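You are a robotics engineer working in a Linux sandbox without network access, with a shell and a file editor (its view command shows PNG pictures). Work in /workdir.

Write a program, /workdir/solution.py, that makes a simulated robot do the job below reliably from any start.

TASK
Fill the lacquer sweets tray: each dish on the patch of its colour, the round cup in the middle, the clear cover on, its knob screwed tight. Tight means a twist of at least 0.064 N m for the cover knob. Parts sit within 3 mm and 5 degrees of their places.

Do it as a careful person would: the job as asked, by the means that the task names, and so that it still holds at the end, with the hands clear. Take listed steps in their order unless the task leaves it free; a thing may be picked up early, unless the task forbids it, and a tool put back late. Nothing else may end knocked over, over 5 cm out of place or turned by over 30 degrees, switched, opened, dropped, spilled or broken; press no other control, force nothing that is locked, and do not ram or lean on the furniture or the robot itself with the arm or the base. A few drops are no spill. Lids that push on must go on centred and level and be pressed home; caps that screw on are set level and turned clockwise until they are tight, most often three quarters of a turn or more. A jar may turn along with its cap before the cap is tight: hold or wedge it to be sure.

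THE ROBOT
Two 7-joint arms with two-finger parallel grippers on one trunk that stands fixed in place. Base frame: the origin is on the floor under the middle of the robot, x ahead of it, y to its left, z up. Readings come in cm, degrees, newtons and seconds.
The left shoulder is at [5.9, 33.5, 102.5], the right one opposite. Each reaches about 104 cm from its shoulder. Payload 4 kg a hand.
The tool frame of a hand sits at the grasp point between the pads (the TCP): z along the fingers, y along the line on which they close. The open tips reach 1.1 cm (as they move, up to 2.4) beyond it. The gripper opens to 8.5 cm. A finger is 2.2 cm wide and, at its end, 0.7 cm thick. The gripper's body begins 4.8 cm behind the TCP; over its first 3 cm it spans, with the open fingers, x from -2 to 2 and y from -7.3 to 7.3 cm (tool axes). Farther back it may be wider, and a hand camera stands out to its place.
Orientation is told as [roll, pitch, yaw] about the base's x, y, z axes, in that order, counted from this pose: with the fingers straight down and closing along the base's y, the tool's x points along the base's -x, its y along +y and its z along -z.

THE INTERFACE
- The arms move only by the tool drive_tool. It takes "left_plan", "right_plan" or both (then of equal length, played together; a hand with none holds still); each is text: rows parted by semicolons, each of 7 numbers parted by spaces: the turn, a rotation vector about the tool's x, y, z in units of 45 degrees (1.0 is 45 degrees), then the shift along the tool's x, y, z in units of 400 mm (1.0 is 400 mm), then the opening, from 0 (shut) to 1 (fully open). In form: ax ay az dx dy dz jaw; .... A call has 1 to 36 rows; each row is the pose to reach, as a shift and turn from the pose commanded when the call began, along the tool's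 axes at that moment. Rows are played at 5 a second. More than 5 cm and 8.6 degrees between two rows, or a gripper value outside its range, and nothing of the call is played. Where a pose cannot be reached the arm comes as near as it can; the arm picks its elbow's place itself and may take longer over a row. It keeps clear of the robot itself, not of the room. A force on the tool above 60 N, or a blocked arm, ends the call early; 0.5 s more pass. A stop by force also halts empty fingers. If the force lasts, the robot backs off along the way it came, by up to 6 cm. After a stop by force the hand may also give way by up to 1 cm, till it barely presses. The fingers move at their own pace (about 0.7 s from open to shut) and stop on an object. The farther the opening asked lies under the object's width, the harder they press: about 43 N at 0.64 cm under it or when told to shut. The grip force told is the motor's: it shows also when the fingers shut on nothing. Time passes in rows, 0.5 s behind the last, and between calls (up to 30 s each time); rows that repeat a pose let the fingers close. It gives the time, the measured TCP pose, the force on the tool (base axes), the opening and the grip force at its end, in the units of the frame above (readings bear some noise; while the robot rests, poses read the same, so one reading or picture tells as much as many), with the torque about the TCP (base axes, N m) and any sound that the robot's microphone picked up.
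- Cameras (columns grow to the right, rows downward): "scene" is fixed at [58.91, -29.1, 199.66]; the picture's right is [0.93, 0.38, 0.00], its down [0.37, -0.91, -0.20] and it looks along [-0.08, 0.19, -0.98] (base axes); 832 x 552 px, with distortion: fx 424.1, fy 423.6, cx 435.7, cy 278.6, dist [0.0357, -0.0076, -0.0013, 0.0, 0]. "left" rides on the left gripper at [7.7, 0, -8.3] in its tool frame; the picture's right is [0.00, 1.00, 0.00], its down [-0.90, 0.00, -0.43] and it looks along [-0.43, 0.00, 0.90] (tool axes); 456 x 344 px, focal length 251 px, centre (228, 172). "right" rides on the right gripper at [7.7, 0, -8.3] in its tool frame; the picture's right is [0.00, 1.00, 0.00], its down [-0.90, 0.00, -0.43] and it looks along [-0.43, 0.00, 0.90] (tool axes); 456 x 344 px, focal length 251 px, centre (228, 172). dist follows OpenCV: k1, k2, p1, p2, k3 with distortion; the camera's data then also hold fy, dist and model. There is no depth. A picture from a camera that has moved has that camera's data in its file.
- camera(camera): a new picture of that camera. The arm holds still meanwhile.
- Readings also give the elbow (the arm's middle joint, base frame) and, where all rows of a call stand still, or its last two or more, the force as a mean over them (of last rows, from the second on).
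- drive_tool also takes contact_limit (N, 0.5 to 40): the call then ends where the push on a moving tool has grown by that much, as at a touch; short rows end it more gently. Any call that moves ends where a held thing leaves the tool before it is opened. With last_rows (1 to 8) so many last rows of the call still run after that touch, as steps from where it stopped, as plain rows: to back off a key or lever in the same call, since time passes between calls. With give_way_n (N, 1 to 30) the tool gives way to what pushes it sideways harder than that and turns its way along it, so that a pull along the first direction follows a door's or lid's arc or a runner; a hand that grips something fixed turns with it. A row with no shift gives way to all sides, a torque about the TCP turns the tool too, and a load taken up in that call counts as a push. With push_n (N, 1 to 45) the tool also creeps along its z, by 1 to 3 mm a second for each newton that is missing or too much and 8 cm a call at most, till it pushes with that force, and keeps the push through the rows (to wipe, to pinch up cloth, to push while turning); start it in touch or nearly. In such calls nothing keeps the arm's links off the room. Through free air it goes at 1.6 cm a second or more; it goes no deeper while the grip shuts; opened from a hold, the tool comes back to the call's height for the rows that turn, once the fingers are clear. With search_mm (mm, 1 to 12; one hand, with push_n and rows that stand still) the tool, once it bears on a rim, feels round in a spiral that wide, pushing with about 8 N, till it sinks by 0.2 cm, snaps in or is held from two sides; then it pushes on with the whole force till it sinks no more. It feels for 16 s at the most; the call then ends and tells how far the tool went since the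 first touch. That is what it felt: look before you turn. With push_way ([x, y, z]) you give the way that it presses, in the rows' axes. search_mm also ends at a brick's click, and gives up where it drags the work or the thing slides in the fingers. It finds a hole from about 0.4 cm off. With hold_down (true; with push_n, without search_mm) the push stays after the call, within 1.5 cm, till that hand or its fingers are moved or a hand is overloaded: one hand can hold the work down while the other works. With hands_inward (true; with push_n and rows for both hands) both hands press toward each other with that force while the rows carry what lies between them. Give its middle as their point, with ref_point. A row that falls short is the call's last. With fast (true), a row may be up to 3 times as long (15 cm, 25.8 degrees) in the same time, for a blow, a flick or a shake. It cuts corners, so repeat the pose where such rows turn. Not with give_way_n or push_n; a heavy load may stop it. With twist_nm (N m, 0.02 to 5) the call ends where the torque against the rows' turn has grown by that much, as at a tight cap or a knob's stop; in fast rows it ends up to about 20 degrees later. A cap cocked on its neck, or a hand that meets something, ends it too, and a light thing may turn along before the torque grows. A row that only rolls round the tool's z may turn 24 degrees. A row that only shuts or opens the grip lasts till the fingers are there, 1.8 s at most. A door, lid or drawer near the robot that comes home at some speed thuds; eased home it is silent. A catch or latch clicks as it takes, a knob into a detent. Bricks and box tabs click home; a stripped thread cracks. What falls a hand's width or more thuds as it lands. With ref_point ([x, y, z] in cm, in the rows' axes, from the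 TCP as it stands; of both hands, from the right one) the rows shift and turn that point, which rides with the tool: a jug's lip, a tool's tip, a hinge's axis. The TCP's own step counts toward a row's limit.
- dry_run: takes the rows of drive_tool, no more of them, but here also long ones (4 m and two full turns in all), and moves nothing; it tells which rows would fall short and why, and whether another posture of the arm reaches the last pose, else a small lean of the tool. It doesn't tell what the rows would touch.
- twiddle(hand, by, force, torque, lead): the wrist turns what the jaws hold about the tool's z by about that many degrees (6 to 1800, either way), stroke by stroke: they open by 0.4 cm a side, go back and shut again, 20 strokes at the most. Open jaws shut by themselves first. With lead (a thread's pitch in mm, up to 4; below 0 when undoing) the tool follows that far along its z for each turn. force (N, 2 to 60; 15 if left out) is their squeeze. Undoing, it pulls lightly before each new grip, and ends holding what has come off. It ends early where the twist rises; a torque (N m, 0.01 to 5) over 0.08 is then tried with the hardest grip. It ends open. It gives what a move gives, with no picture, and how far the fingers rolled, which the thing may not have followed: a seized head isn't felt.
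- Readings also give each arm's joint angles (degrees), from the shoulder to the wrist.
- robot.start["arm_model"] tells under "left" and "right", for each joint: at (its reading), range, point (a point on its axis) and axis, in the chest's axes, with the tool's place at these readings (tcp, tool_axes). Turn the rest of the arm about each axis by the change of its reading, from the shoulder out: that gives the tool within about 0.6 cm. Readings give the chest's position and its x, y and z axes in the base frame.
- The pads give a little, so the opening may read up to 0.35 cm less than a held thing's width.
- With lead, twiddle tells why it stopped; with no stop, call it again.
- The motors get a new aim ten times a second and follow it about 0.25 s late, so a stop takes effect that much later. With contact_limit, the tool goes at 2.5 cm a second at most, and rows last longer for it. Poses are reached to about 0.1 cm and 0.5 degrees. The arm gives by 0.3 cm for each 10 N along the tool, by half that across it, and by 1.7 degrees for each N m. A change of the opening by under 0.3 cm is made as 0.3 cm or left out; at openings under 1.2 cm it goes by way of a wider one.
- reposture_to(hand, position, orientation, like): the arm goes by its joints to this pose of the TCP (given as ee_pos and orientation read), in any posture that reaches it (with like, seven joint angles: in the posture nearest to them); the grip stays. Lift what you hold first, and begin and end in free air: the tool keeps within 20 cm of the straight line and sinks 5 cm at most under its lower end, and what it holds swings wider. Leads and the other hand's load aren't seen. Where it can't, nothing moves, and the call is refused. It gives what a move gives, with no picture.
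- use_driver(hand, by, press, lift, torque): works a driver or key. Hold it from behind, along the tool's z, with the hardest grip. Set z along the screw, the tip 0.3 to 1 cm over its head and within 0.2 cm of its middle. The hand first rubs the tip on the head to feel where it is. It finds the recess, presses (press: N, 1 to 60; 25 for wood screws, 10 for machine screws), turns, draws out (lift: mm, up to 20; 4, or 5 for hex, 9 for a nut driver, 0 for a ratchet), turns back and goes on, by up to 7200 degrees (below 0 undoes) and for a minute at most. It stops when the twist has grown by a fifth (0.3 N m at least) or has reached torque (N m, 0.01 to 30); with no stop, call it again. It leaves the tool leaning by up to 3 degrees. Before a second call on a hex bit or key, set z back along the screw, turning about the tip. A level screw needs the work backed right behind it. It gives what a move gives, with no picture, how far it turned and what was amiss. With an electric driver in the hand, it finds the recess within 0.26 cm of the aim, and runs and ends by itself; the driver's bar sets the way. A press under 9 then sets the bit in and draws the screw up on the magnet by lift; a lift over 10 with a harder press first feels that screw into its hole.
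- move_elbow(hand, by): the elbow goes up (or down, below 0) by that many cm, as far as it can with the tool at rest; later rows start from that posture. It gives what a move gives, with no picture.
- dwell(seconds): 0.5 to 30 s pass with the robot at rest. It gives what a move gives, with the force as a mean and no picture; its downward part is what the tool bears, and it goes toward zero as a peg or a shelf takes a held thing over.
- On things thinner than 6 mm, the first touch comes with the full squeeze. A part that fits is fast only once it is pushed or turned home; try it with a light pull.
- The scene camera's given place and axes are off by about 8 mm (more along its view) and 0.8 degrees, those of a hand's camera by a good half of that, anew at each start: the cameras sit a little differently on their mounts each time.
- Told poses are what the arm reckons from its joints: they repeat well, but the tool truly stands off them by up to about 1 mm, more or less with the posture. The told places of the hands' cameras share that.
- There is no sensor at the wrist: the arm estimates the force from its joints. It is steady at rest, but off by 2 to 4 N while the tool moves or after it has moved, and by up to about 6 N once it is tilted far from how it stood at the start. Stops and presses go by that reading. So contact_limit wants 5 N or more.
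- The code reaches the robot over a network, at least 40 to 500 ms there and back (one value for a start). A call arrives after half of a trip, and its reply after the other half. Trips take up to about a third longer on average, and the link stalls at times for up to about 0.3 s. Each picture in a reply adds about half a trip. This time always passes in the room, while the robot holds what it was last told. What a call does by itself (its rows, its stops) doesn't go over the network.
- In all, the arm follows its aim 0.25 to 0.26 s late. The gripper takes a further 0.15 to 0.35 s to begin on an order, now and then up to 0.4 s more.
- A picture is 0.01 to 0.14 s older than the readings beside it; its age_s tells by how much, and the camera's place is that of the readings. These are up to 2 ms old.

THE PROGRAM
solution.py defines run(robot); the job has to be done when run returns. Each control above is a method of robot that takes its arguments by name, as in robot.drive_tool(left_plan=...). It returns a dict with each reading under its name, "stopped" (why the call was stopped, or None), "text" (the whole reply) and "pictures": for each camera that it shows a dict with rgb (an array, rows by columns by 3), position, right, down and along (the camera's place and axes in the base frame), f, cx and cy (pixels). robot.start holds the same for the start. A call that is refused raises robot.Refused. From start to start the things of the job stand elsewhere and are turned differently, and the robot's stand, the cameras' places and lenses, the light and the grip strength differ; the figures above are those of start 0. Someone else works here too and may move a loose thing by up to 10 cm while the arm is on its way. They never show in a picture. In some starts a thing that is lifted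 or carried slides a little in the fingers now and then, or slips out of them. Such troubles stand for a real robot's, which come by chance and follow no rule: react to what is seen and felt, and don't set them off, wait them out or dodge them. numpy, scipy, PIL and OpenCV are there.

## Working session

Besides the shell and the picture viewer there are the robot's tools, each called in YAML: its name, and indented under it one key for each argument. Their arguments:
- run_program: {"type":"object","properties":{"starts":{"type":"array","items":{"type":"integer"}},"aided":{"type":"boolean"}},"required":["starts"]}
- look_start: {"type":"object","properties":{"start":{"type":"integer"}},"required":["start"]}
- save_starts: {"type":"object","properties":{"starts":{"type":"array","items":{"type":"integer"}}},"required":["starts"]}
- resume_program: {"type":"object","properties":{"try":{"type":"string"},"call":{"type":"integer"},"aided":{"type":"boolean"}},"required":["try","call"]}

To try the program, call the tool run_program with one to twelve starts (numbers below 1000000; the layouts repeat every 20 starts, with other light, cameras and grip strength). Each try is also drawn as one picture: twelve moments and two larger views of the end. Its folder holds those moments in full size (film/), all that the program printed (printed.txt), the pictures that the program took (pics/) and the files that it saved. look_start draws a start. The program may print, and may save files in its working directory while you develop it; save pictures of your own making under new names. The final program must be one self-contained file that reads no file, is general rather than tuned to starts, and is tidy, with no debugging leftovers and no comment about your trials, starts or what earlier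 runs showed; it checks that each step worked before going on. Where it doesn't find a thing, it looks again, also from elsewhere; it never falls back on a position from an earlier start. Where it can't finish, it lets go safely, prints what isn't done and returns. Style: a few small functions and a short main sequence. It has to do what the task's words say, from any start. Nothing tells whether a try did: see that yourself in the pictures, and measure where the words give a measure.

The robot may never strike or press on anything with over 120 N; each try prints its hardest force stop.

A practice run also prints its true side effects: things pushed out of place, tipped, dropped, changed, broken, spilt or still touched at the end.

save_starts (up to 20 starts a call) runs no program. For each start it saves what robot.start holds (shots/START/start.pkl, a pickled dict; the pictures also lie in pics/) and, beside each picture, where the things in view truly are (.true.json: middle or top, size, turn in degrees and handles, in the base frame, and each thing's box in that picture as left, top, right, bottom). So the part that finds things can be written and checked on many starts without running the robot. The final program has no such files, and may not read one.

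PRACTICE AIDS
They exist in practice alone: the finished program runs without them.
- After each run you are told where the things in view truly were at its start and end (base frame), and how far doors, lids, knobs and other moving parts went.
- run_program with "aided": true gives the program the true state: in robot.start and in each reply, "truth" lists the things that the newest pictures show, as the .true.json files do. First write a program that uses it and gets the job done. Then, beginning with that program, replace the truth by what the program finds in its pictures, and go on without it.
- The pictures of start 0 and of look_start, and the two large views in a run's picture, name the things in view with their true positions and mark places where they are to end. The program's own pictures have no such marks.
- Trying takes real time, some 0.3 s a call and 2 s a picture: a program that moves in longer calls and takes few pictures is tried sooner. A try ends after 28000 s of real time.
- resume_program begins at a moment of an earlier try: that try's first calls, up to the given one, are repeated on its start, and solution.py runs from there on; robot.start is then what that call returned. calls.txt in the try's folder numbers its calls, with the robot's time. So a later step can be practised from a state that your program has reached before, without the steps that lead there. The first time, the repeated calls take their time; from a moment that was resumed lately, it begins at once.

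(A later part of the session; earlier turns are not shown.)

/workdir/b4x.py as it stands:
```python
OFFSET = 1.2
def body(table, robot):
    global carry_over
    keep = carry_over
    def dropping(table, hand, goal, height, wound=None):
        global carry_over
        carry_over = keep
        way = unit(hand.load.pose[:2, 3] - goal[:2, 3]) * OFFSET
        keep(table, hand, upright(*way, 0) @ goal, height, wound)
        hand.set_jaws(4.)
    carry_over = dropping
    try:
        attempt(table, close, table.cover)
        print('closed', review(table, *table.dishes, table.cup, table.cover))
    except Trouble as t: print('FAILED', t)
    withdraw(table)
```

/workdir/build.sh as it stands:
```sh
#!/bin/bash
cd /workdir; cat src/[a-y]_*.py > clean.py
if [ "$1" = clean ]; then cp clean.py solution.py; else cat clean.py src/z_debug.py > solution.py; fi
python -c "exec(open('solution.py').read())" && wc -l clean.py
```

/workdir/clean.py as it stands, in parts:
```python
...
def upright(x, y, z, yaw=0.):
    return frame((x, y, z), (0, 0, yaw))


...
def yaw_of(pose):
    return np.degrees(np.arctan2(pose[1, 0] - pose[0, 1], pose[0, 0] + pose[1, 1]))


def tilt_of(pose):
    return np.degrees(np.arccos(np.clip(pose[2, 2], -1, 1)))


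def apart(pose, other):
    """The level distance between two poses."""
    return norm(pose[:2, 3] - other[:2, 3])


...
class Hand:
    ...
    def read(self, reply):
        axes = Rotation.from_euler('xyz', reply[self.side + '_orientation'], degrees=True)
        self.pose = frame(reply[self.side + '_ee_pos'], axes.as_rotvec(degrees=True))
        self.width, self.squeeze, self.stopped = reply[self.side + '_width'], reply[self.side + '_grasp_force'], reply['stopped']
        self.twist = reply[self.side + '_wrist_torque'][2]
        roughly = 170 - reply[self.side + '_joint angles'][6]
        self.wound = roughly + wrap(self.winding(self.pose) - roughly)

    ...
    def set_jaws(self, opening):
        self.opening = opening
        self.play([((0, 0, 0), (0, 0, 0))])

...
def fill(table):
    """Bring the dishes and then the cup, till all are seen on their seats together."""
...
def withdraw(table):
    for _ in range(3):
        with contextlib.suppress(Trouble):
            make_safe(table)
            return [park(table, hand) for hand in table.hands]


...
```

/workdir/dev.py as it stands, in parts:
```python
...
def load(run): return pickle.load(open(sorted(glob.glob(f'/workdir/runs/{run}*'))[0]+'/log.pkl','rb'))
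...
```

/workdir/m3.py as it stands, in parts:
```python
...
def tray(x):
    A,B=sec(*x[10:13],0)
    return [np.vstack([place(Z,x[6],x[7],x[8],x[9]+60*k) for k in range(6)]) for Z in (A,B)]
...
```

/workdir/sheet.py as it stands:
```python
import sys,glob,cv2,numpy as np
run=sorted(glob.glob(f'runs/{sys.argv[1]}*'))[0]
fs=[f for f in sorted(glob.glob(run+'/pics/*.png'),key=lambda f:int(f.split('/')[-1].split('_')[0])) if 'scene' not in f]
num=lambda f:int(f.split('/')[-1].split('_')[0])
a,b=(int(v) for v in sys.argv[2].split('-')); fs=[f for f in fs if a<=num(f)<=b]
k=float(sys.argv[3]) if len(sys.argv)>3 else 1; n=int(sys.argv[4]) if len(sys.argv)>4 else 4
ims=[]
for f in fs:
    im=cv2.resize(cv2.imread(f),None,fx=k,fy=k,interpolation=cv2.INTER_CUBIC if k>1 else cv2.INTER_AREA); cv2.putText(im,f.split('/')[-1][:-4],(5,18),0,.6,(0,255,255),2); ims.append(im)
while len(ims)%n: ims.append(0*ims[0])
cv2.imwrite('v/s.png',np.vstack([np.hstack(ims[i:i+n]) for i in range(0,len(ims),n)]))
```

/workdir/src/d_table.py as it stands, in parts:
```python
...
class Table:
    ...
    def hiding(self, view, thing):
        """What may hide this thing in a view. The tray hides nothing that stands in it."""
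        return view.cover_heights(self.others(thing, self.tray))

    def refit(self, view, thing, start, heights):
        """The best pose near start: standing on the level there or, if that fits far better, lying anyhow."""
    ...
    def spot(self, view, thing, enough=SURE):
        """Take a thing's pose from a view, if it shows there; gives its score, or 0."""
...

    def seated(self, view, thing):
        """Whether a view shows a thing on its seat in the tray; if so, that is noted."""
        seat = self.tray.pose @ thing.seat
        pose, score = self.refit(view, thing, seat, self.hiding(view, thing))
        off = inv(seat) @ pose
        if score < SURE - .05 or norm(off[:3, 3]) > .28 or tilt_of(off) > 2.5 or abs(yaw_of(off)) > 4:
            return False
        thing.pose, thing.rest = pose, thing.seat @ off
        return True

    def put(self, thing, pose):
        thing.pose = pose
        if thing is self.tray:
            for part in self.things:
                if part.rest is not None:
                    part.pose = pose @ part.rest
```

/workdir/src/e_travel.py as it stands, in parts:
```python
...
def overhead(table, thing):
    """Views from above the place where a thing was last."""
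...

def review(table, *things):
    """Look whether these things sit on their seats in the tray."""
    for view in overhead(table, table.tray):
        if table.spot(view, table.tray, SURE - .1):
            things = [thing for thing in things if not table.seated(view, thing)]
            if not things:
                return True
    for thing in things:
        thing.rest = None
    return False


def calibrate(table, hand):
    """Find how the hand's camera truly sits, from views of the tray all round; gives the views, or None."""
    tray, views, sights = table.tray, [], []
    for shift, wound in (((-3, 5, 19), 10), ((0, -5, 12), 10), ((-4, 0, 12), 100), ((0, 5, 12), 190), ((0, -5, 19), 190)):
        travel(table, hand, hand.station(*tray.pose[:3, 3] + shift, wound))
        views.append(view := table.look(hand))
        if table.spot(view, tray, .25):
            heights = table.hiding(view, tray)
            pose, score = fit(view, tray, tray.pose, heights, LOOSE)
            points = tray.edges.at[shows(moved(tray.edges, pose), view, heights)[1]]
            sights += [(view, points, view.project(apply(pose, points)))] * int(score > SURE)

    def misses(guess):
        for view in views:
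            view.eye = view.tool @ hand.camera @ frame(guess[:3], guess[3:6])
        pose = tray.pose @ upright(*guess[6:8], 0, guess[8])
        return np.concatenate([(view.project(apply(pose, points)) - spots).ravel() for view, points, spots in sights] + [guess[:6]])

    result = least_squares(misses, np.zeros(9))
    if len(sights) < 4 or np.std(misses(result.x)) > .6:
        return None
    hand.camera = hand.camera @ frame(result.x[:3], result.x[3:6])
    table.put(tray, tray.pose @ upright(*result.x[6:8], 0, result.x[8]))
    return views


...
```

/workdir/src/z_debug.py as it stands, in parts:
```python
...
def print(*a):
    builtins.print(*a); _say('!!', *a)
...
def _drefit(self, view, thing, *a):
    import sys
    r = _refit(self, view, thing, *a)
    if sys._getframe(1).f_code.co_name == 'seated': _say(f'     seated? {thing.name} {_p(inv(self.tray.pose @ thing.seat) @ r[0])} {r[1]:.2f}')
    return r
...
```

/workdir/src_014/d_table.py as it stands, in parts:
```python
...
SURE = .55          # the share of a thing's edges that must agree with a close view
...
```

resume_program:
  try: "019_start40"
  call: 246

```text
start 40: the program ran to its end; ended at 690 s after 61 calls; force stops 0; side effects: none; picture: runs/022_start40/film.png
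truly, at the start (base frame, cm): lacquer sweets tray middle [61.5, 3.2, 83.0], turned -88.0 degrees; red sweets dish middle [67.2, 20.3, 83.5], turned -109.0 degrees; yellow sweets dish middle [55.3, 46.1, 83.5], turned 177.0 degrees; green sweets dish middle [67.9, -12.9, 83.5], turned -97.0 degrees; pink sweets dish middle [55.6, 20.3, 83.5], turned 97.0 degrees; blue sweets dish middle [68.3, 33.2, 83.5], turned -60.0 degrees; purple sweets dish middle [49.2, -13.5, 83.5], turned 92.0 degrees; round sweets cup middle [60.6, -25.5, 84.2], turned 24.0 degrees; clear tray cover middle [56.8, -44.5, 85.0], turned -140.0 degrees; cover knob middle [56.3, -16.1, 83.5], turned -126.0 degrees
truly, at the end (base frame, cm): lacquer sweets tray middle [61.5, 3.2, 83.0], turned -88.0 degrees; red sweets dish middle [67.2, 3.4, 84.3], turned -88.0 degrees; yellow sweets dish middle [64.2, 8.3, 84.3], turned -28.0 degrees; green sweets dish middle [58.5, 8.1, 84.3], turned 32.0 degrees; pink sweets dish middle [55.8, 3.0, 84.3], turned 93.0 degrees; blue sweets dish middle [58.9, -1.8, 84.3], turned 153.0 degrees; purple sweets dish middle [64.5, -1.5, 84.3], turned -147.0 degrees; round sweets cup middle [61.5, 3.2, 85.0], turned 49.0 degrees; clear tray cover middle [61.4, 3.2, 85.8], turned -90.0 degrees; cover knob middle [61.4, 3.2, 89.8], turned 127.0 degrees; tea cup middle [78.0, 45.0, 84.1], turned -86.0 degrees
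truly, parts that move: citrus press ram slides from 0 (shut) to 70 (open) mm: 0 at the start, 0 to 0 on the way, 0 at the end
Trouble: the cover slipped out of the fingers
closed True
```

```bash
cd /workdir && grep -n "> bring\|> start_knob" -B4 runs/019_start40/debug.txt | grep "LOOK\|> bring\|> start" | cut -c1-120
```

```text
113:> bring  purple dish
148-  55 LOOK right
152:> bring  green dish
167-  65 LOOK right
169:> bring  green dish
202-  84 LOOK right
206:> bring  pink dish
242-  106 LOOK left
246:> bring  red dish
278-  124 LOOK left
282:> bring  blue dish
317-  145 LOOK left
321:> bring  yellow dish
340-  158 LOOK left
342:> bring  yellow dish
375-  177 LOOK left
379:> bring  cup
430:> start_knob  knob
514:> bring  cover
```

```bash
cd /workdir && cat > b5.py <<'EOF'
def body(table, robot):
    global carry_over
    keep, drops = carry_over, list(DROPS)
    def dropping(table, hand, goal, height, wound=None):
        if drops and hand.load.name == drops[0][0] and apart(goal, table.tray.pose) < 8:
            keep(table, hand, goal @ upright(*drops.pop(0)[1]), height, wound)
            hand.set_jaws(hand.load.width + 1)
        keep(table, hand, goal, height, wound)
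    carry_over = dropping
    try:
        fill(table)
        print('filled')
    except Trouble as t: print('FAILED', t)
    withdraw(table)
EOF
(echo "DROPS = [('yellow dish', (0, 3.5, 0, 0)), ('yellow dish', (3, 0, 0, 15)), ('cup', (2.5, 0, 0, 0))]"; cat b5.py) > b4x.py; python mkresume.py 019_start40 158 b4x.py
```

```text
1042 clean.py
```

resume_program:
  try: "019_start40"
  call: 145

```text
start 40: the program ran to its end; ended at 509 s after 96 calls; force stops 0; side effects: none; picture: runs/023_start40/film.png
truly, at the start (base frame, cm): lacquer sweets tray middle [61.5, 3.2, 83.0], turned -88.0 degrees; red sweets dish middle [67.2, 20.3, 83.5], turned -109.0 degrees; yellow sweets dish middle [55.3, 46.1, 83.5], turned 177.0 degrees; green sweets dish middle [67.9, -12.9, 83.5], turned -97.0 degrees; pink sweets dish middle [55.6, 20.3, 83.5], turned 97.0 degrees; blue sweets dish middle [68.3, 33.2, 83.5], turned -60.0 degrees; purple sweets dish middle [49.2, -13.5, 83.5], turned 92.0 degrees; round sweets cup middle [60.6, -25.5, 84.2], turned 24.0 degrees; clear tray cover middle [56.8, -44.5, 85.0], turned -140.0 degrees; cover knob middle [56.3, -16.1, 83.5], turned -126.0 degrees
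truly, at the end (base frame, cm): lacquer sweets tray middle [61.5, 3.2, 83.0], turned -88.0 degrees; red sweets dish middle [67.2, 3.4, 84.3], turned -88.0 degrees; yellow sweets dish middle [64.2, 8.2, 84.3], turned -28.0 degrees; green sweets dish middle [58.5, 8.1, 84.3], turned 32.0 degrees; pink sweets dish middle [55.8, 3.0, 84.3], turned 93.0 degrees; blue sweets dish middle [58.9, -1.8, 84.3], turned 153.0 degrees; purple sweets dish middle [64.6, -1.5, 84.3], turned -148.0 degrees; round sweets cup middle [61.5, 3.2, 85.0], turned 48.0 degrees; clear tray cover middle [56.8, -44.5, 85.0], turned -140.0 degrees; cover knob middle [56.3, -16.1, 83.5], turned -126.0 degrees; lime middle [78.0, -47.0, 84.0], turned -80.0 degrees; tea cup middle [78.0, 45.0, 84.1], turned -86.0 degrees
truly, parts that move: citrus press ram slides from 0 (shut) to 70 (open) mm: 0 at the start, 0 to 0 on the way, 0 at the end
Trouble: the yellow dish slipped out of the fingers
Trouble: the yellow dish slipped out of the fingers
Trouble: the cup slipped out of the fingers
filled
```

```bash
cd /workdir && grep -v "^  [0-9]* t" runs/023_start40/debug.txt | cut -c1-160 | grep -v "lower\|let_go" | head -90; rm -f v/s.png; python sheet.py 023 1-999 0.6 6
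```

```text
> bring  yellow dish
> pick  left yellow dish
  3 LOOK left
     search yellow dish (62.20,8.95,82.80 y165.7 t0.0) 0.05
> find  yellow dish
  5 LOOK left
     search yellow dish (63.23,8.16,82.80 y62.8 t0.0) 0.28
  7 LOOK left
     search yellow dish (63.16,8.78,82.80 y62.3 t0.0) 0.22
  10 LOOK left
     search yellow dish (55.37,46.09,82.00 y-89.4 t0.0) 0.63
  13 LOOK left
     search yellow dish (55.15,46.08,82.00 y-92.1 t0.0) 0.91
  16 LOOK left
     search yellow dish (55.24,46.11,82.00 y-92.2 t0.0) 0.96
> set_on  left tray 
!! Trouble: the yellow dish slipped out of the fingers
> make_safe 
> find  yellow dish
  25 LOOK left
     search yellow dish (57.82,23.50,82.00 y-139.2 t0.0) 0.95
> bring  yellow dish
> pick  left yellow dish
  27 LOOK left
     search yellow dish (57.91,23.47,82.00 y-139.0 t0.0) 1.00
> set_on  left tray 
!! Trouble: the yellow dish slipped out of the fingers
> make_safe 
> find  yellow dish
  38 LOOK left
     search yellow dish (61.47,20.77,82.00 y44.5 t0.0) 0.82
> bring  yellow dish
> pick  left yellow dish
  40 LOOK left
     search yellow dish (61.46,20.82,82.00 y44.3 t0.0) 0.98
> set_on  left tray 
  48 LOOK left
     hold (-0.04,0.00,-3.54 y-90.1 t0.1) -> (0.01,0.03,-3.54 y-90.5 t0.2) [-0.03  0.03 -0.42]
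     search tray (61.52,3.30,82.00 y2.3 t0.0) 0.73
  51 LOOK left
     hold (0.01,0.03,-3.54 y-90.5 t0.2) -> (0.00,0.04,-3.52 y-90.3 t0.2) [-0.01  0.03  0.22]
     search tray (61.48,3.30,82.00 y2.7 t0.0) 0.63
   < set_on 0.018852928521255308
> review  yellow dish
  57 LOOK left
     search tray (61.52,3.32,82.00 y2.7 t0.0) 0.89
     seated? yellow dish (-0.04,-0.05,0.00 y-0.2 t0.0) 1.00
   < review True yel(-0.04,-0.05,0.00 y-0.2 t0.0)
> bring  cup
> pick  right cup
  62 LOOK right
     search cup (60.47,-25.50,82.00 y0.0 t0.0) 0.68
> set_on  right tray 
!! Trouble: the cup slipped out of the fingers
> make_safe 
> find  cup
  72 LOOK right
     search cup (63.86,3.39,85.89 y23.9 t1.8) 1.00
> bring  cup
> pick  left cup
  77 LOOK left
     search cup (64.08,3.55,85.82 y23.9 t1.0) 0.94
> set_on  left tray 
  83 LOOK left
     hold (-0.05,-0.08,-5.17 y30.1 t0.2) -> (0.01,0.03,-5.19 y30.1 t0.2) [ 0.   -0.04  0.  ]
     search tray (61.56,3.34,82.00 y2.5 t0.0) 0.88
  86 LOOK left
     hold (0.01,0.03,-5.19 y30.1 t0.2) -> (0.01,0.03,-5.18 y30.1 t0.1) [-0.02 -0.04  0.  ]
     search tray (61.53,3.32,82.00 y2.4 t0.0) 0.75
   < set_on 0.007987899994333247
> review  cup
  92 LOOK left
     search tray (61.53,3.32,82.00 y2.6 t0.0) 0.90
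     seated? cup (0.02,-0.03,0.00 y0.0 t0.0) 0.98
   < review True cup(0.02,-0.03,0.00 y0.0 t0.0)
> review  blue dish purple dish pink dish red dish green dish yellow dish cup
  94 LOOK left
     search tray (61.53,3.32,82.00 y2.6 t0.0) 0.90
     seated? blue dish (-0.02,0.06,0.00 y1.2 t0.0) 0.96
     seated? purple dish (-0.09,0.08,0.00 y0.5 t0.0) 1.00
     seated? pink dish (-0.02,0.02,0.00 y0.6 t0.0) 1.00
     seated? red dish (-0.08,-0.03,0.00 y0.8 t0.0) 0.67
     seated? green dish (0.02,-0.13,0.00 y0.4 t0.0) 0.94
     seated? yellow dish (-0.04,-0.09,0.00 y-0.2 t0.0) 0.96
     seated? cup (0.02,-0.03,0.00 y0.0 t0.0) 1.00
   < review True blu(-0.02,0.06,0.00 y1.2 t0.0) pur(-0.09,0.08,0.00 y0.5 t0.0) pin(-0.02,0.02,0.00 y0.6 t0.0) red(-0.08,-0.03,0.00 y0.8 t0.0) gre(0.02,-0.13,0.0
!! filled
> make_safe 
cpu 3.7438122280000004 calls 96 looks 20
tray (61.53,3.32,82.00 y2.6 t0.0)
```

View /workdir/v/s.png

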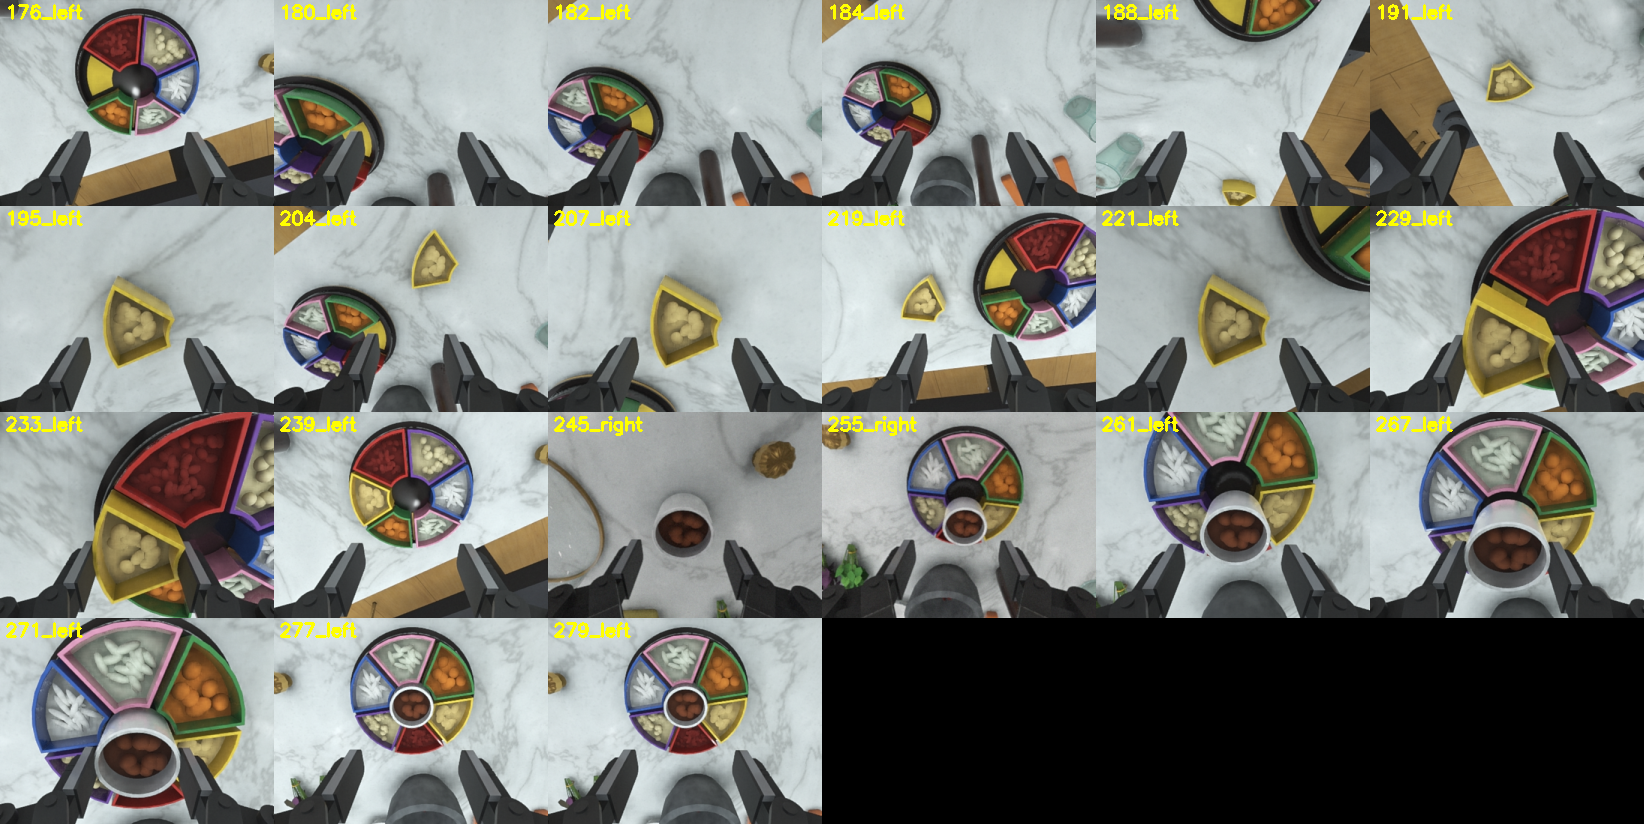

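```bash
cd /workdir && awk '$1>=16 && $1<=38 && $2 ~ /^t/' runs/023_start40/debug.txt | cut -c1-230
```

```text
  17 t357.4 l n1 (55.21,46.14,88.45 y-2.1 t0.0) w344 j7 -120.0 jaw 6.72 0.0 F[0.5, -1.1, -0.1] Tz -0.11   
  18 t360.2 l n10 (55.23,46.11,85.52 y-2.1 t0.0) w344 j7 -118.3 jaw 6.72 0.1 F[0.0, -0.8, -0.2] Tz 0.16 {'contact_limit': 7}  
  19 t361.9 l n1 (55.24,46.10,85.56 y-2.1 t0.0) w344 j7 -118.3 jaw 5.68 24.7 F[-0.6, -0.3, 0.1] Tz 0.17   
  20 t363.0 l n1 (55.21,46.10,87.10 y-2.0 t0.0) w344 j7 -119.1 jaw 5.68 25.2 F[-0.3, -0.3, -1.2] Tz 0.08   
  21 t364.2 l n2 (55.22,46.07,90.61 y-2.1 t0.1) w344 j7 -121.2 jaw 5.68 25.5 F[-0.4, -0.7, -2.1] Tz 0.06   
  22 t367.3 l n20 (59.45,18.88,90.58 y-30.1 t0.2) w345 j7 -128.2 jaw 4.72 0.1 F[-1.1, 0.3, -1.7] Tz -0.04  stopped in row 13 (left hand): the held thing left the tool; the commanded pose is now the measured one 
  23 t368.8 l n3 (59.44,18.86,95.61 y-30.0 t0.3) w345 j7 -131.0 jaw 4.72 0.0 F[-0.1, -0.2, -0.4] Tz -0.13   
  24 t370.6 l n5 (59.40,18.93,99.03 y-30.0 t0.2) w345 j7 -132.9 jaw 4.72 0.1 F[-0.2, 0.2, 0.3] Tz -0.19   
  26 t374.4 l n11 (57.87,23.51,88.48 y-49.0 t0.1) w322 j7 -103.2 jaw 6.72 0.0 F[-0.8, -0.2, -0.3] Tz 0.0   
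  28 t376.0 l n1 (57.94,23.43,88.47 y-48.9 t0.1) w322 j7 -103.4 jaw 6.72 0.0 F[-0.9, 0.4, 0.1] Tz -0.03   
  29 t378.8 l n10 (57.95,23.48,85.51 y-48.9 t0.1) w322 j7 -102.0 jaw 6.72 0.0 F[0.1, -1.9, -0.6] Tz 0.0 {'contact_limit': 7}  
  30 t380.3 l n1 (57.95,23.48,85.53 y-48.9 t0.0) w322 j7 -102.0 jaw 5.68 24.8 F[-0.2, -0.9, -0.2] Tz -0.04   
  31 t381.3 l n1 (57.86,23.47,87.07 y-48.9 t0.1) w322 j7 -102.8 jaw 5.68 25.4 F[-0.9, -0.7, -1.2] Tz 0.08   
  32 t383.4 l n6 (57.81,23.49,97.56 y-48.9 t0.0) w322 j7 -108.4 jaw 5.68 25.0 F[-0.3, -0.6, -2.2] Tz 0.03   
  33 t388.2 l n20 (57.86,23.46,97.57 y177.4 t0.2) w188 j7 10.2 jaw 5.68 25.5 F[0.1, -0.7, -1.8] Tz 0.0   
  34 t389.9 l n6 (62.99,15.09,97.51 y170.8 t0.1) w189 j7 6.9 jaw 4.72 0.0 F[1.1, 0.0, -0.9] Tz -0.08  stopped in row 5 (left hand): the held thing left the tool; the commanded pose is now the measured one ['heard: thud']
  35 t391.5 l n3 (63.00,15.11,102.18 y170.9 t0.1) w189 j7 5.1 jaw 4.72 0.1 F[0.4, -0.7, -1.0] Tz -0.05   
  36 t393.1 l n4 (62.99,15.11,102.15 y170.8 t0.1) w189 j7 5.1 jaw 4.72 0.2 F[0.3, -0.6, -1.0] Tz -0.04   
  37 t395.2 l n2 (63.00,15.10,99.00 y170.8 t0.0) w189 j7 6.1 jaw 4.72 0.0 F[0.6, -1.3, -1.3] Tz 0.09 {'contact_limit': 10}  
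```

```bash
cd /workdir && cat > b5.py <<'EOF'
def body(table, robot):
    global carry_over
    keep, drops = carry_over, list(DROPS)
    def dropping(table, hand, goal, height, wound=None):
        if drops and hand.load.name == drops[0][0] and apart(goal, table.tray.pose) < 8:
            keep(table, hand, goal @ upright(*drops[0][1]), height, wound)
            print('staged', drops.pop(0))
            hand.set_jaws(hand.load.width + 1)
        keep(table, hand, goal, height, wound)
    carry_over = dropping
    try:
        fill(table)
        print('filled')
    except Trouble as t: print('FAILED', t)
    withdraw(table)
EOF
(echo "DROPS = [('yellow dish', (0, 3.5, 0, 0)), ('yellow dish', (3, 0, 0, 10)), ('yellow dish', (-1, -1, 0, 20)), ('cup', (0.7, 0, 0, 0))]"; cat b5.py) > b4x.py; python mkresume.py 019_start40 145 b4x.py
```

```text
1042 clean.py
```

resume_program:
  try: "019_start40"
  call: 145

```text
start 40: the program ran to its end; ended at 423 s after 51 calls; force stops 0; side effects: none; picture: runs/024_start40/film.png
truly, at the start (base frame, cm): lacquer sweets tray middle [61.5, 3.2, 83.0], turned -88.0 degrees; red sweets dish middle [67.2, 20.3, 83.5], turned -109.0 degrees; yellow sweets dish middle [55.3, 46.1, 83.5], turned 177.0 degrees; green sweets dish middle [67.9, -12.9, 83.5], turned -97.0 degrees; pink sweets dish middle [55.6, 20.3, 83.5], turned 97.0 degrees; blue sweets dish middle [68.3, 33.2, 83.5], turned -60.0 degrees; purple sweets dish middle [49.2, -13.5, 83.5], turned 92.0 degrees; round sweets cup middle [60.6, -25.5, 84.2], turned 24.0 degrees; clear tray cover middle [56.8, -44.5, 85.0], turned -140.0 degrees; cover knob middle [56.3, -16.1, 83.5], turned -126.0 degrees
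truly, at the end (base frame, cm): lacquer sweets tray middle [61.5, 3.2, 83.0], turned -88.0 degrees; red sweets dish middle [67.2, 3.4, 84.3], turned -88.0 degrees; yellow sweets dish middle [64.1, 8.2, 84.3], turned -28.0 degrees; green sweets dish middle [58.5, 8.1, 84.3], turned 32.0 degrees; pink sweets dish middle [55.8, 3.0, 84.3], turned 93.0 degrees; blue sweets dish middle [58.9, -1.8, 84.3], turned 153.0 degrees; purple sweets dish middle [64.5, -1.5, 84.3], turned -147.0 degrees; round sweets cup middle [61.5, 3.3, 85.0], turned 54.0 degrees; clear tray cover middle [56.8, -44.5, 85.0], turned -140.0 degrees; cover knob middle [56.3, -16.1, 83.5], turned -126.0 degrees; lime middle [78.0, -47.0, 84.0], turned -80.0 degrees; tea cup middle [78.0, 45.0, 84.1], turned -86.0 degrees
truly, parts that move: citrus press ram slides from 0 (shut) to 70 (open) mm: 0 at the start, 0 to 0 on the way, 0 at the end
staged ('yellow dish', (0, 3.5, 0, 0))
Trouble: the yellow dish slipped out of the fingers
filled
```

```bash
cd /workdir && grep -v "^  [0-9]* t" runs/024_start40/debug.txt | cut -c1-160 | grep -v "lower\|let_go" | head -40; rm -f v/s.png; python sheet.py 024 1-999 0.8 4
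```

```text
> bring  blue dish
> review  blue dish
  2 LOOK left
     search tray (61.52,3.35,82.00 y2.6 t0.0) 0.90
     seated? blue dish (-0.04,0.06,0.00 y0.3 t0.0) 0.96
   < review True blu(-0.04,0.06,0.00 y0.3 t0.0)
> bring  yellow dish
> pick  left yellow dish
  6 LOOK left
     search yellow dish (55.27,46.11,82.00 y-92.2 t0.0) 0.96
> set_on  left tray 
!! staged ('yellow dish', (0, 3.5, 0, 0))
!! Trouble: the yellow dish slipped out of the fingers
> make_safe 
> find  yellow dish
  17 LOOK left
     search yellow dish (64.00,8.28,83.38 y60.9 t1.5) 1.00
> bring  yellow dish
> review  yellow dish
  19 LOOK left
     search tray (61.53,3.34,82.00 y2.6 t0.0) 0.84
     seated? yellow dish (-0.44,0.15,0.55 y-1.1 t5.4) 0.98
  21 LOOK left
     search tray (61.55,3.36,82.00 y2.6 t0.0) 0.86
     seated? yellow dish (-0.40,0.16,0.57 y-1.4 t4.9) 0.98
  24 LOOK left
     search tray (61.49,3.35,82.00 y2.9 t0.0) 0.85
     seated? yellow dish (-0.31,0.20,0.61 y-2.1 t4.9) 1.00
  27 LOOK left
     search tray (61.49,3.35,82.00 y2.6 t0.0) 0.89
     seated? yellow dish (-0.02,-0.06,0.00 y-2.4 t0.0) 0.66
   < review True yel(-0.02,-0.06,0.00 y-2.4 t0.0)
> bring  cup
> pick  right cup
  31 LOOK right
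     search cup (60.49,-25.49,82.00 y0.0 t0.0) 0.69
> set_on  right tray 
  38 LOOK right
     hold (0.07,0.06,-5.14 y15.2 t0.1) -> (0.12,-0.01,-5.23 y15.2 t0.1) [-0.01  0.   -0.  ]
     search tray (61.51,3.18,82.00 y2.3 t0.0) 0.60
```

View /workdir/v/s.png

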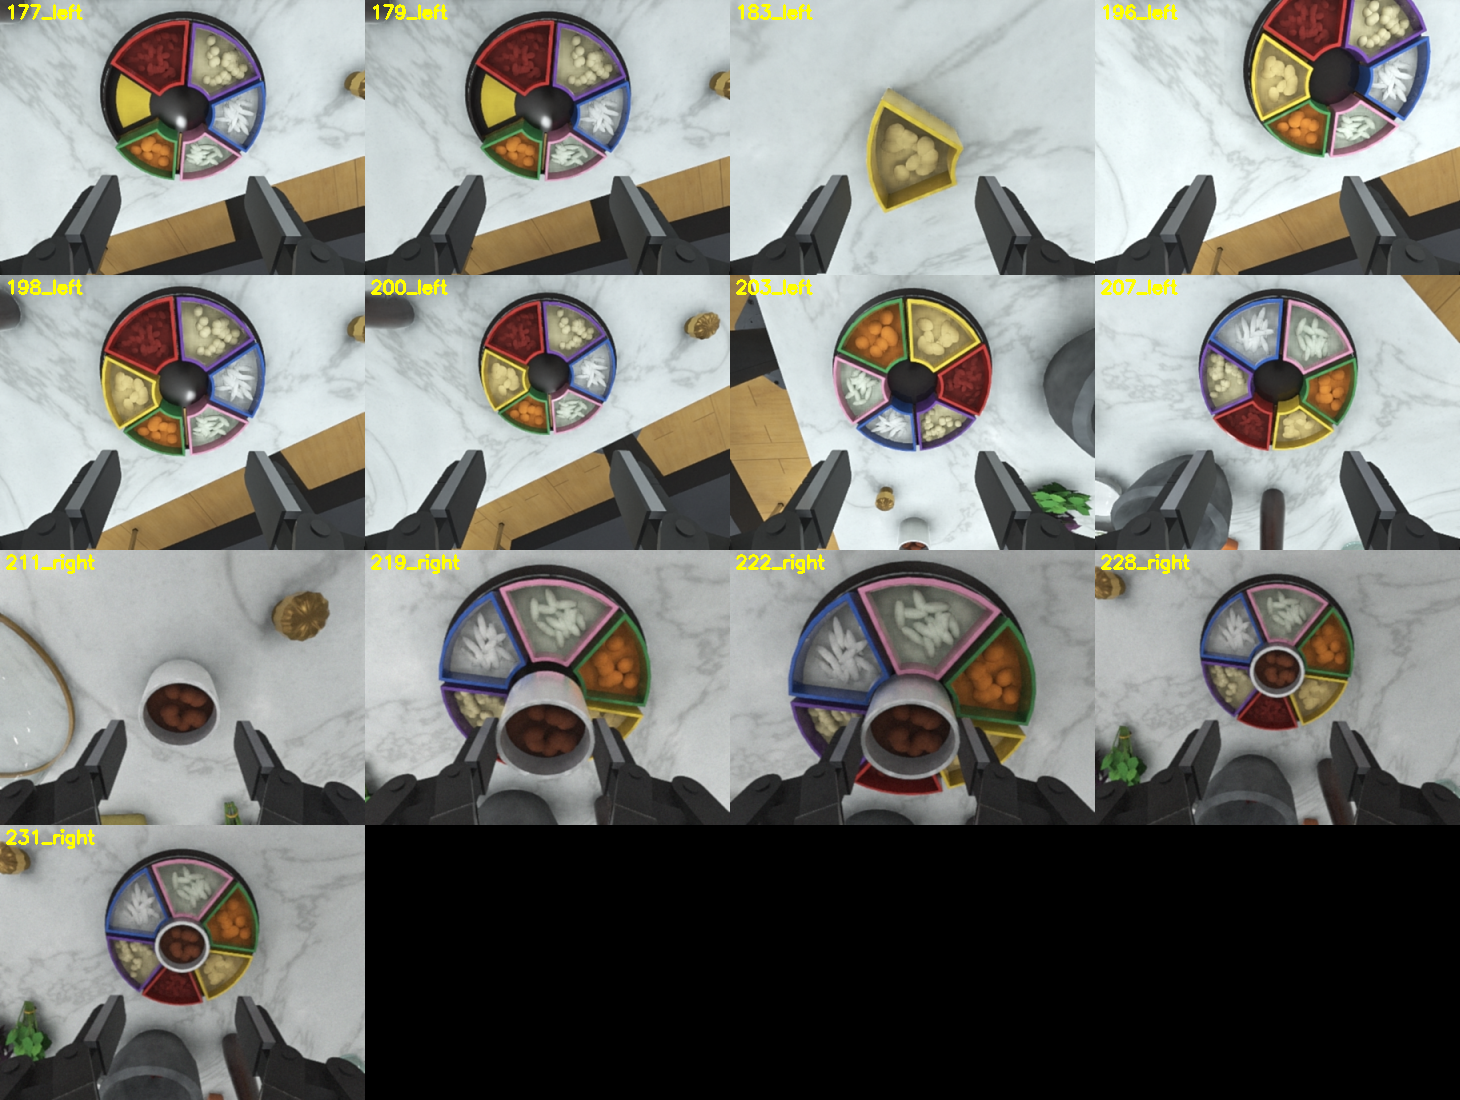

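```bash
cd /workdir && cat runs/019_start*/debug.txt runs/02[0-3]*/debug.txt | grep "seated?" | awk '{n=$2; s=$NF; a[n]=a[n] " " s} END{for(k in a) print k, a[k]}' | python -c "
import sys, numpy as np
for l in sys.stdin:
    k,*v=l.split(); v=np.sort(np.array(v,float)); print(k,len(v),v[:14], np.median(v))
"; cat runs/019_start*/debug.txt | grep "seated?" | grep -v "t0.0)" ; cat dev.py
```

```text
purple 40 [0.81 0.81 0.85 0.87 0.87 0.89 0.89 0.9  0.9  0.9  0.91 0.92 0.93 0.94] 0.95
red 42 [0.67 0.76 0.77 0.82 0.83 0.83 0.85 0.87 0.87 0.9  0.91 0.91 0.91 0.91] 0.96
yellow 41 [0.65 0.74 0.88 0.89 0.89 0.9  0.91 0.92 0.92 0.92 0.93 0.94 0.94 0.95] 0.96
pink 40 [0.69 0.74 0.78 0.87 0.87 0.9  0.9  0.91 0.93 0.95 0.96 0.96 0.96 0.96] 0.985
cup 41 [0.84 0.86 0.88 0.88 0.88 0.89 0.89 0.89 0.9  0.9  0.91 0.92 0.92 0.93] 0.98
cover 24 [0.57 0.62 0.63 0.65 0.65 0.65 0.66 0.66 0.66 0.67 0.67 0.69 0.69 0.7 ] 0.69
blue 40 [0.84 0.84 0.86 0.86 0.9  0.92 0.92 0.92 0.94 0.94 0.94 0.94 0.94 0.96] 0.96
green 40 [0.84 0.89 0.89 0.9  0.91 0.91 0.91 0.92 0.92 0.94 0.94 0.94 0.94 0.94] 0.96
import pickle,glob,sys,json
exec(open('/workdir/clean.py').read())
np.set_printoptions(suppress=True,linewidth=200,precision=2)
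def load(run): return pickle.load(open(sorted(glob.glob(f'/workdir/runs/{run}*'))[0]+'/log.pkl','rb'))
class FakeRobot:
    def __init__(s,start): s.start=start
def P(p): return 'None' if p is None else f'({p[0,3]:.2f},{p[1,3]:.2f},{p[2,3]:.2f} y{yaw_of(p):.1f} t{tilt_of(p):.1f})'
def state(L,n):
    k=[x for x in L['looks'] if x['n']==n][0]
    t=Table(FakeRobot(L['start']))
    for x in t.things: x.pose,x.rest=k['poses'].get(x.name),k['rests'].get(x.name)
    if 'knob' not in k['poses']: add_knob(t.cover,t.knob); t.things.remove(t.knob)
    t.tray.edges=tray_edges(t.dishes)
    h=t.hands[k['side']=='right']; h.pose,h.width=k['hand'],k['width']
    if 'cameras' in L: h.camera=L['cameras'][k['side']=='right']
    else:
        e=np.eye(4); e[:3]=np.transpose([k['pic'][q] for q in ('right','down','along','position')]); h.camera=inv(h.pose)@frame(e[:3,3],turn_of(e))@L['mounts'][k['side']=='right']
    return t,View(k['pic'],h),k
def overlay(v,k,items,z=3,crop=None):
    im=cv2.resize(k['pic']['rgb'][...,::-1].copy(),None,fx=z,fy=z,interpolation=cv2.INTER_CUBIC)
    for thing,pose,H in items:
        e=moved(thing.seen_from(apply(inv(pose),v.eye[:3,3])),pose); f,s=shows(e,v,H); e2=only(e,s)
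        if not s.any(): continue
        sp,nm,ok=match(e2,v,2.); pr=v.project(e2.at); d=np.abs(((pr-sp)*nm).sum(1))
        pix=v.focal/norm(pose[:3,3]-v.eye[:3,3])
        for p,o,dd in zip(pr,ok,d): cv2.circle(im,tuple((((p+.5)*z-.5)*4).round().astype(int)),5,(0,255,0) if o and dd<max(.9,.07*pix) else (0,200,255) if o else (0,0,255),-1,cv2.LINE_AA,2)
    if crop: im=im[crop[1]*z:crop[3]*z,crop[0]*z:crop[2]*z]
    return im
```

```bash
cd /workdir && cp -r src src_019 && python - <<'EOF'
p='src/d_table.py'; s=open(p).read()
old=s[s.index("    def seated(self, view, thing):"):s.index("    def put(self, thing, pose):")]
new='''    def rest_of(self, view, thing):
        """How clearly a view shows a thing by its seat, and its pose in the tray, or None if it is off the seat."""
        seat = self.tray.pose @ thing.seat
        pose, score = self.refit(view, thing, seat, self.hiding(view, thing))
        off = inv(seat) @ pose
        if norm(off[:3, 3]) > .28 or tilt_of(off) > 2.5 or abs(yaw_of(off)) > 4:
            return score - .1, None
        return score, thing.seat @ off

'''
s=s.replace(old,new); open(p,'w').write(s)
p='src/e_travel.py'; s=open(p).read()
old=s[s.index("def review(table, *things):"):s.index("def calibrate(table, hand):")]
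new='''def review(table, *things):
    """Look whether these things sit on their seats in the tray. The clearest view of each decides."""
    verdicts = dict.fromkeys(things, (SURE - .05, None))
    for view in overhead(table, table.tray):
        if table.spot(view, table.tray, SURE - .1):
            verdicts = {thing: max(verdicts[thing], table.rest_of(view, thing), key=itemgetter(0)) for thing in things}
        if all(score >= thing.sure and rest is not None for thing, (score, rest) in verdicts.items()):
            break
    for thing in things:
        thing.rest = verdicts[thing][1]
    table.put(table.tray, table.tray.pose)
    return all(thing.rest is not None for thing in things)


'''
s=s.replace(old,new); open(p,'w').write(s)
p='src/z_debug.py'; s=open(p).read()
s=s.replace("co_name == 'seated'","co_name == 'rest_of'"); open(p,'w').write(s)
EOF
grep -n "seated" src/*.py | head; python mkresume.py 019_start40 145 b4x.py
```

```text
src/z_debug.py:39:    if sys._getframe(1).f_code.co_name == 'rest_of': _say(f'     seated? {thing.name} {_p(inv(self.tray.pose @ thing.seat) @ r[0])} {r[1]:.2f}')
1043 clean.py
```

resume_program:
  try: "019_start40"
  call: 145

```text
start 40: the program ran to its end; ended at 431 s after 55 calls; force stops 0; side effects: none; picture: runs/025_start40/film.png
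truly, at the start (base frame, cm): lacquer sweets tray middle [61.5, 3.2, 83.0], turned -88.0 degrees; red sweets dish middle [67.2, 20.3, 83.5], turned -109.0 degrees; yellow sweets dish middle [55.3, 46.1, 83.5], turned 177.0 degrees; green sweets dish middle [67.9, -12.9, 83.5], turned -97.0 degrees; pink sweets dish middle [55.6, 20.3, 83.5], turned 97.0 degrees; blue sweets dish middle [68.3, 33.2, 83.5], turned -60.0 degrees; purple sweets dish middle [49.2, -13.5, 83.5], turned 92.0 degrees; round sweets cup middle [60.6, -25.5, 84.2], turned 24.0 degrees; clear tray cover middle [56.8, -44.5, 85.0], turned -140.0 degrees; cover knob middle [56.3, -16.1, 83.5], turned -126.0 degrees
truly, at the end (base frame, cm): lacquer sweets tray middle [61.5, 3.2, 83.0], turned -88.0 degrees; red sweets dish middle [67.2, 3.4, 84.3], turned -88.0 degrees; yellow sweets dish middle [66.6, 12.1, 84.9], turned -32.0 degrees; green sweets dish middle [58.4, 8.1, 84.3], turned 32.0 degrees; pink sweets dish middle [55.8, 3.0, 84.3], turned 93.0 degrees; blue sweets dish middle [58.9, -1.8, 84.3], turned 153.0 degrees; purple sweets dish middle [64.5, -1.5, 84.3], turned -147.0 degrees; round sweets cup middle [60.6, -25.5, 84.2], turned 24.0 degrees; clear tray cover middle [56.8, -44.5, 85.0], turned -140.0 degrees; cover knob middle [56.3, -16.1, 83.5], turned -126.0 degrees; lime middle [78.0, -47.0, 84.0], turned -80.0 degrees
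truly, parts that move: citrus press ram slides from 0 (shut) to 70 (open) mm: 0 at the start, 0 to 0 on the way, 0 at the end
staged ('yellow dish', (0, 3.5, 0, 0))
Trouble: the yellow dish slipped out of the fingers
staged ('yellow dish', (3, 0, 0, 10))
Trouble: the yellow dish slipped out of the fingers
Trouble: the fingers did not get round the yellow dish
Trouble: the fingers did not get round the yellow dish
Trouble: the fingers did not get round the yellow dish
FAILED gave up on the yellow dish
```

```bash
cd /workdir && cut -c1-160 runs/025_start40/debug.txt | grep -v "lower\|let_go" | sed -n 20,100p; rm -f v/s.png; python sheet.py 025 1-999 0.8 4
```

```text
  11 t338.8 l n2 (55.27,46.07,90.65 y-2.3 t0.2) w343 j7 -121.3 jaw 5.68 25.1 F[1.6, 0.0, -1.7] Tz -0.26   
  12 t343.6 l n20 (61.08,10.08,90.57 y-68.7 t0.2) w314 j7 -104.8 jaw 5.68 25.3 F[-0.9, 0.6, -1.2] Tz 0.05   
  13 t348.4 l n20 (61.13,10.09,90.59 y152.4 t0.1) w175 j7 22.2 jaw 5.68 25.0 F[-0.5, -0.5, -0.5] Tz -0.08   
!! staged ('yellow dish', (0, 3.5, 0, 0))
  14 t349.8 l n1 (61.13,10.08,90.59 y152.5 t0.1) w176 j7 22.2 jaw 6.72 0.1 F[-0.2, -0.6, 0.6] Tz -0.1   
!! Trouble: the yellow dish slipped out of the fingers
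> make_safe 
  15 t351.4 l n3 (61.12,10.07,95.64 y152.5 t0.1) w176 j7 20.3 jaw 6.72 0.1 F[0.0, -0.5, -1.0] Tz -0.09   
> find  yellow dish
  16 t353.2 l n5 (61.10,10.05,99.02 y152.5 t0.1) w176 j7 19.0 jaw 6.72 0.0 F[-0.5, -0.3, -0.4] Tz -0.03   
  17 LOOK left
     search yellow dish (64.01,8.34,83.39 y60.2 t1.1) 1.00
> bring  yellow dish
> review  yellow dish
  18 t355.9 l n6 (61.54,3.38,98.97 y147.0 t0.1) w176 j7 16.1 jaw 6.72 0.0 F[0.0, -0.2, -0.1] Tz -0.18   
  19 LOOK left
     search tray (61.50,3.39,82.00 y2.7 t0.0) 0.84
     seated? yellow dish (-0.37,0.18,0.50 y-1.9 t5.2) 0.98
  20 t358.4 l n6 (61.51,3.41,103.98 y147.0 t0.1) w175 j7 13.7 jaw 6.72 0.0 F[0.1, -0.2, -1.0] Tz 0.01   
  21 LOOK left
     search tray (61.53,3.36,82.00 y2.7 t0.0) 0.86
     seated? yellow dish (-0.35,0.20,0.53 y-2.0 t5.2) 1.00
  22 t363.8 l n20 (61.55,3.34,100.03 y-92.9 t0.1) w296 j7 -98.2 jaw 6.72 0.1 F[-0.8, -0.3, -1.0] Tz -0.18   
  23 LOOK left
     search tray (61.49,3.37,82.00 y3.1 t0.0) 0.80
     seated? yellow dish (-0.22,0.24,0.62 y-2.8 t5.3) 1.00
  24 t369.2 l n20 (61.51,3.39,100.05 y133.4 t0.3) w162 j7 28.9 jaw 6.72 0.1 F[-0.2, -0.3, -0.7] Tz -0.17   
  25 t372.9 l n14 (61.50,3.34,100.01 y37.2 t0.1) w66 j7 119.4 jaw 6.72 0.1 F[0.8, -1.6, -2.0] Tz 0.04   
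  26 LOOK left
     search tray (61.51,3.32,82.00 y2.7 t0.0) 0.87
     seated? yellow dish (0.04,-0.06,0.00 y-2.8 t0.0) 0.63
   < review False yel(-0.13,0.08,0.59 y-2.5 t1.1)
> pick  left yellow dish
  27 t378.3 l n20 (64.08,8.27,89.83 y143.2 t0.4) w167 j7 29.2 jaw 6.72 0.0 F[-0.2, -0.2, -1.3] Tz 0.08   
  28 t379.5 l n2 (64.12,8.30,89.87 y150.3 t0.3) w174 j7 22.6 jaw 6.72 0.0 F[0.4, -0.7, -1.4] Tz -0.03   
  29 LOOK left
     search yellow dish (63.78,8.27,83.16 y60.6 t4.1) 1.00
  30 t381.0 l n1 (64.26,8.33,89.67 y150.7 t4.1) w174 j7 21.4 jaw 6.72 0.1 F[0.0, -0.3, -0.6] Tz -0.26   
  31 t383.8 l n10 (64.05,8.27,86.66 y150.6 t4.3) w174 j7 22.3 jaw 6.72 0.0 F[0.2, -0.4, -0.3] Tz 0.05 {'contact_limit': 7}  
  32 t385.2 l n1 (64.06,8.29,86.68 y150.7 t4.3) w174 j7 22.3 jaw 5.72 24.9 F[0.0, -0.4, 0.1] Tz 0.05   
  33 t386.2 l n1 (64.16,8.33,88.10 y150.7 t4.3) w174 j7 21.6 jaw 5.72 25.5 F[-0.8, -0.2, -1.4] Tz -0.01   
> set_on  left tray 
  34 t388.1 l n5 (64.06,8.34,97.54 y150.6 t0.3) w174 j7 19.7 jaw 5.72 25.2 F[0.1, -1.1, -1.7] Tz 0.02   
  35 t390.1 l n6 (65.51,11.10,97.51 y162.4 t0.1) w183 j7 11.4 jaw 5.72 25.3 F[0.7, 0.0, -1.4] Tz -0.07   
  36 t393.8 l n4 (65.52,11.09,90.33 y162.9 t0.1) w184 j7 13.4 jaw 5.72 25.6 F[0.3, -0.5, -0.5] Tz 0.11 {'contact_limit': 10}  
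!! staged ('yellow dish', (3, 0, 0, 10))
  37 t395.2 l n1 (65.53,11.10,90.37 y162.9 t0.1) w184 j7 13.4 jaw 6.72 0.2 F[0.4, -0.5, 0.0] Tz 0.11   
!! Trouble: the yellow dish slipped out of the fingers
> make_safe 
  38 t396.7 l n3 (65.55,11.05,95.32 y162.9 t0.1) w184 j7 11.3 jaw 6.72 0.2 F[-0.4, -0.4, -0.8] Tz -0.14   
> find  yellow dish
  39 t397.9 l n2 (65.54,11.08,97.71 y162.9 t0.2) w184 j7 10.3 jaw 6.72 0.1 F[0.0, -1.2, -1.2] Tz -0.15   
  40 t399.6 l n4 (65.53,11.07,98.99 y162.9 t0.1) w184 j7 9.6 jaw 6.72 0.1 F[-0.5, 0.2, -1.7] Tz -0.02   
  41 LOOK left
     search yellow dish (66.10,11.58,83.29 y59.0 t34.4) 0.79
> bring  yellow dish
> pick  left yellow dish
!! Trouble: the fingers did not get round the yellow dish
> make_safe 
> find  yellow dish
  42 t401.9 l n4 (66.07,11.50,98.97 y163.4 t0.1) w184 j7 9.3 jaw 6.72 0.1 F[0.1, -0.2, -0.7] Tz -0.21   
  43 LOOK left
     search yellow dish (66.14,11.46,83.53 y59.1 t36.0) 0.72
  44 t404.8 l n6 (66.10,11.51,104.05 y163.4 t0.1) w184 j7 6.4 jaw 6.72 0.0 F[-0.3, -0.3, -0.8] Tz 0.04   
  45 LOOK left
     search yellow dish (66.17,11.50,83.68 y59.4 t36.7) 0.61
  46 t410.7 l n20 (66.16,11.42,100.01 y-76.8 t0.1) w303 j7 -106.6 jaw 6.72 0.0 F[0.4, 0.0, -1.5] Tz -0.02   
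  47 t411.7 l n1 (66.16,11.43,100.01 y-76.8 t0.1) w303 j7 -106.6 jaw 6.72 0.0 F[0.3, 0.1, -1.5] Tz -0.01   
  48 LOOK left
     search yellow dish (66.42,11.58,82.00 y67.5 t0.0) 0.41
  49 t417.5 l n20 (66.15,11.49,99.97 y149.7 t0.1) w170 j7 22.3 jaw 6.72 0.1 F[0.0, -1.2, -0.4] Tz -0.23   
  50 t421.2 l n14 (66.17,11.47,100.08 y53.2 t0.1) w73 j7 114.1 jaw 6.72 0.0 F[-0.1, -0.3, -2.0] Tz -0.11   
  51 LOOK left
     search yellow dish (66.18,11.51,83.25 y59.9 t39.0) 0.80
> bring  yellow dish
> pick  left yellow dish
!! Trouble: the fingers did not get round the yellow dish
> make_safe 
> find  yellow dish
  52 t423.4 l n4 (66.16,11.50,99.01 y53.3 t0.1) w73 j7 114.3 jaw 6.72 0.0 F[-1.0, -1.3, -0.8] Tz -0.09   
  53 LOOK left
```

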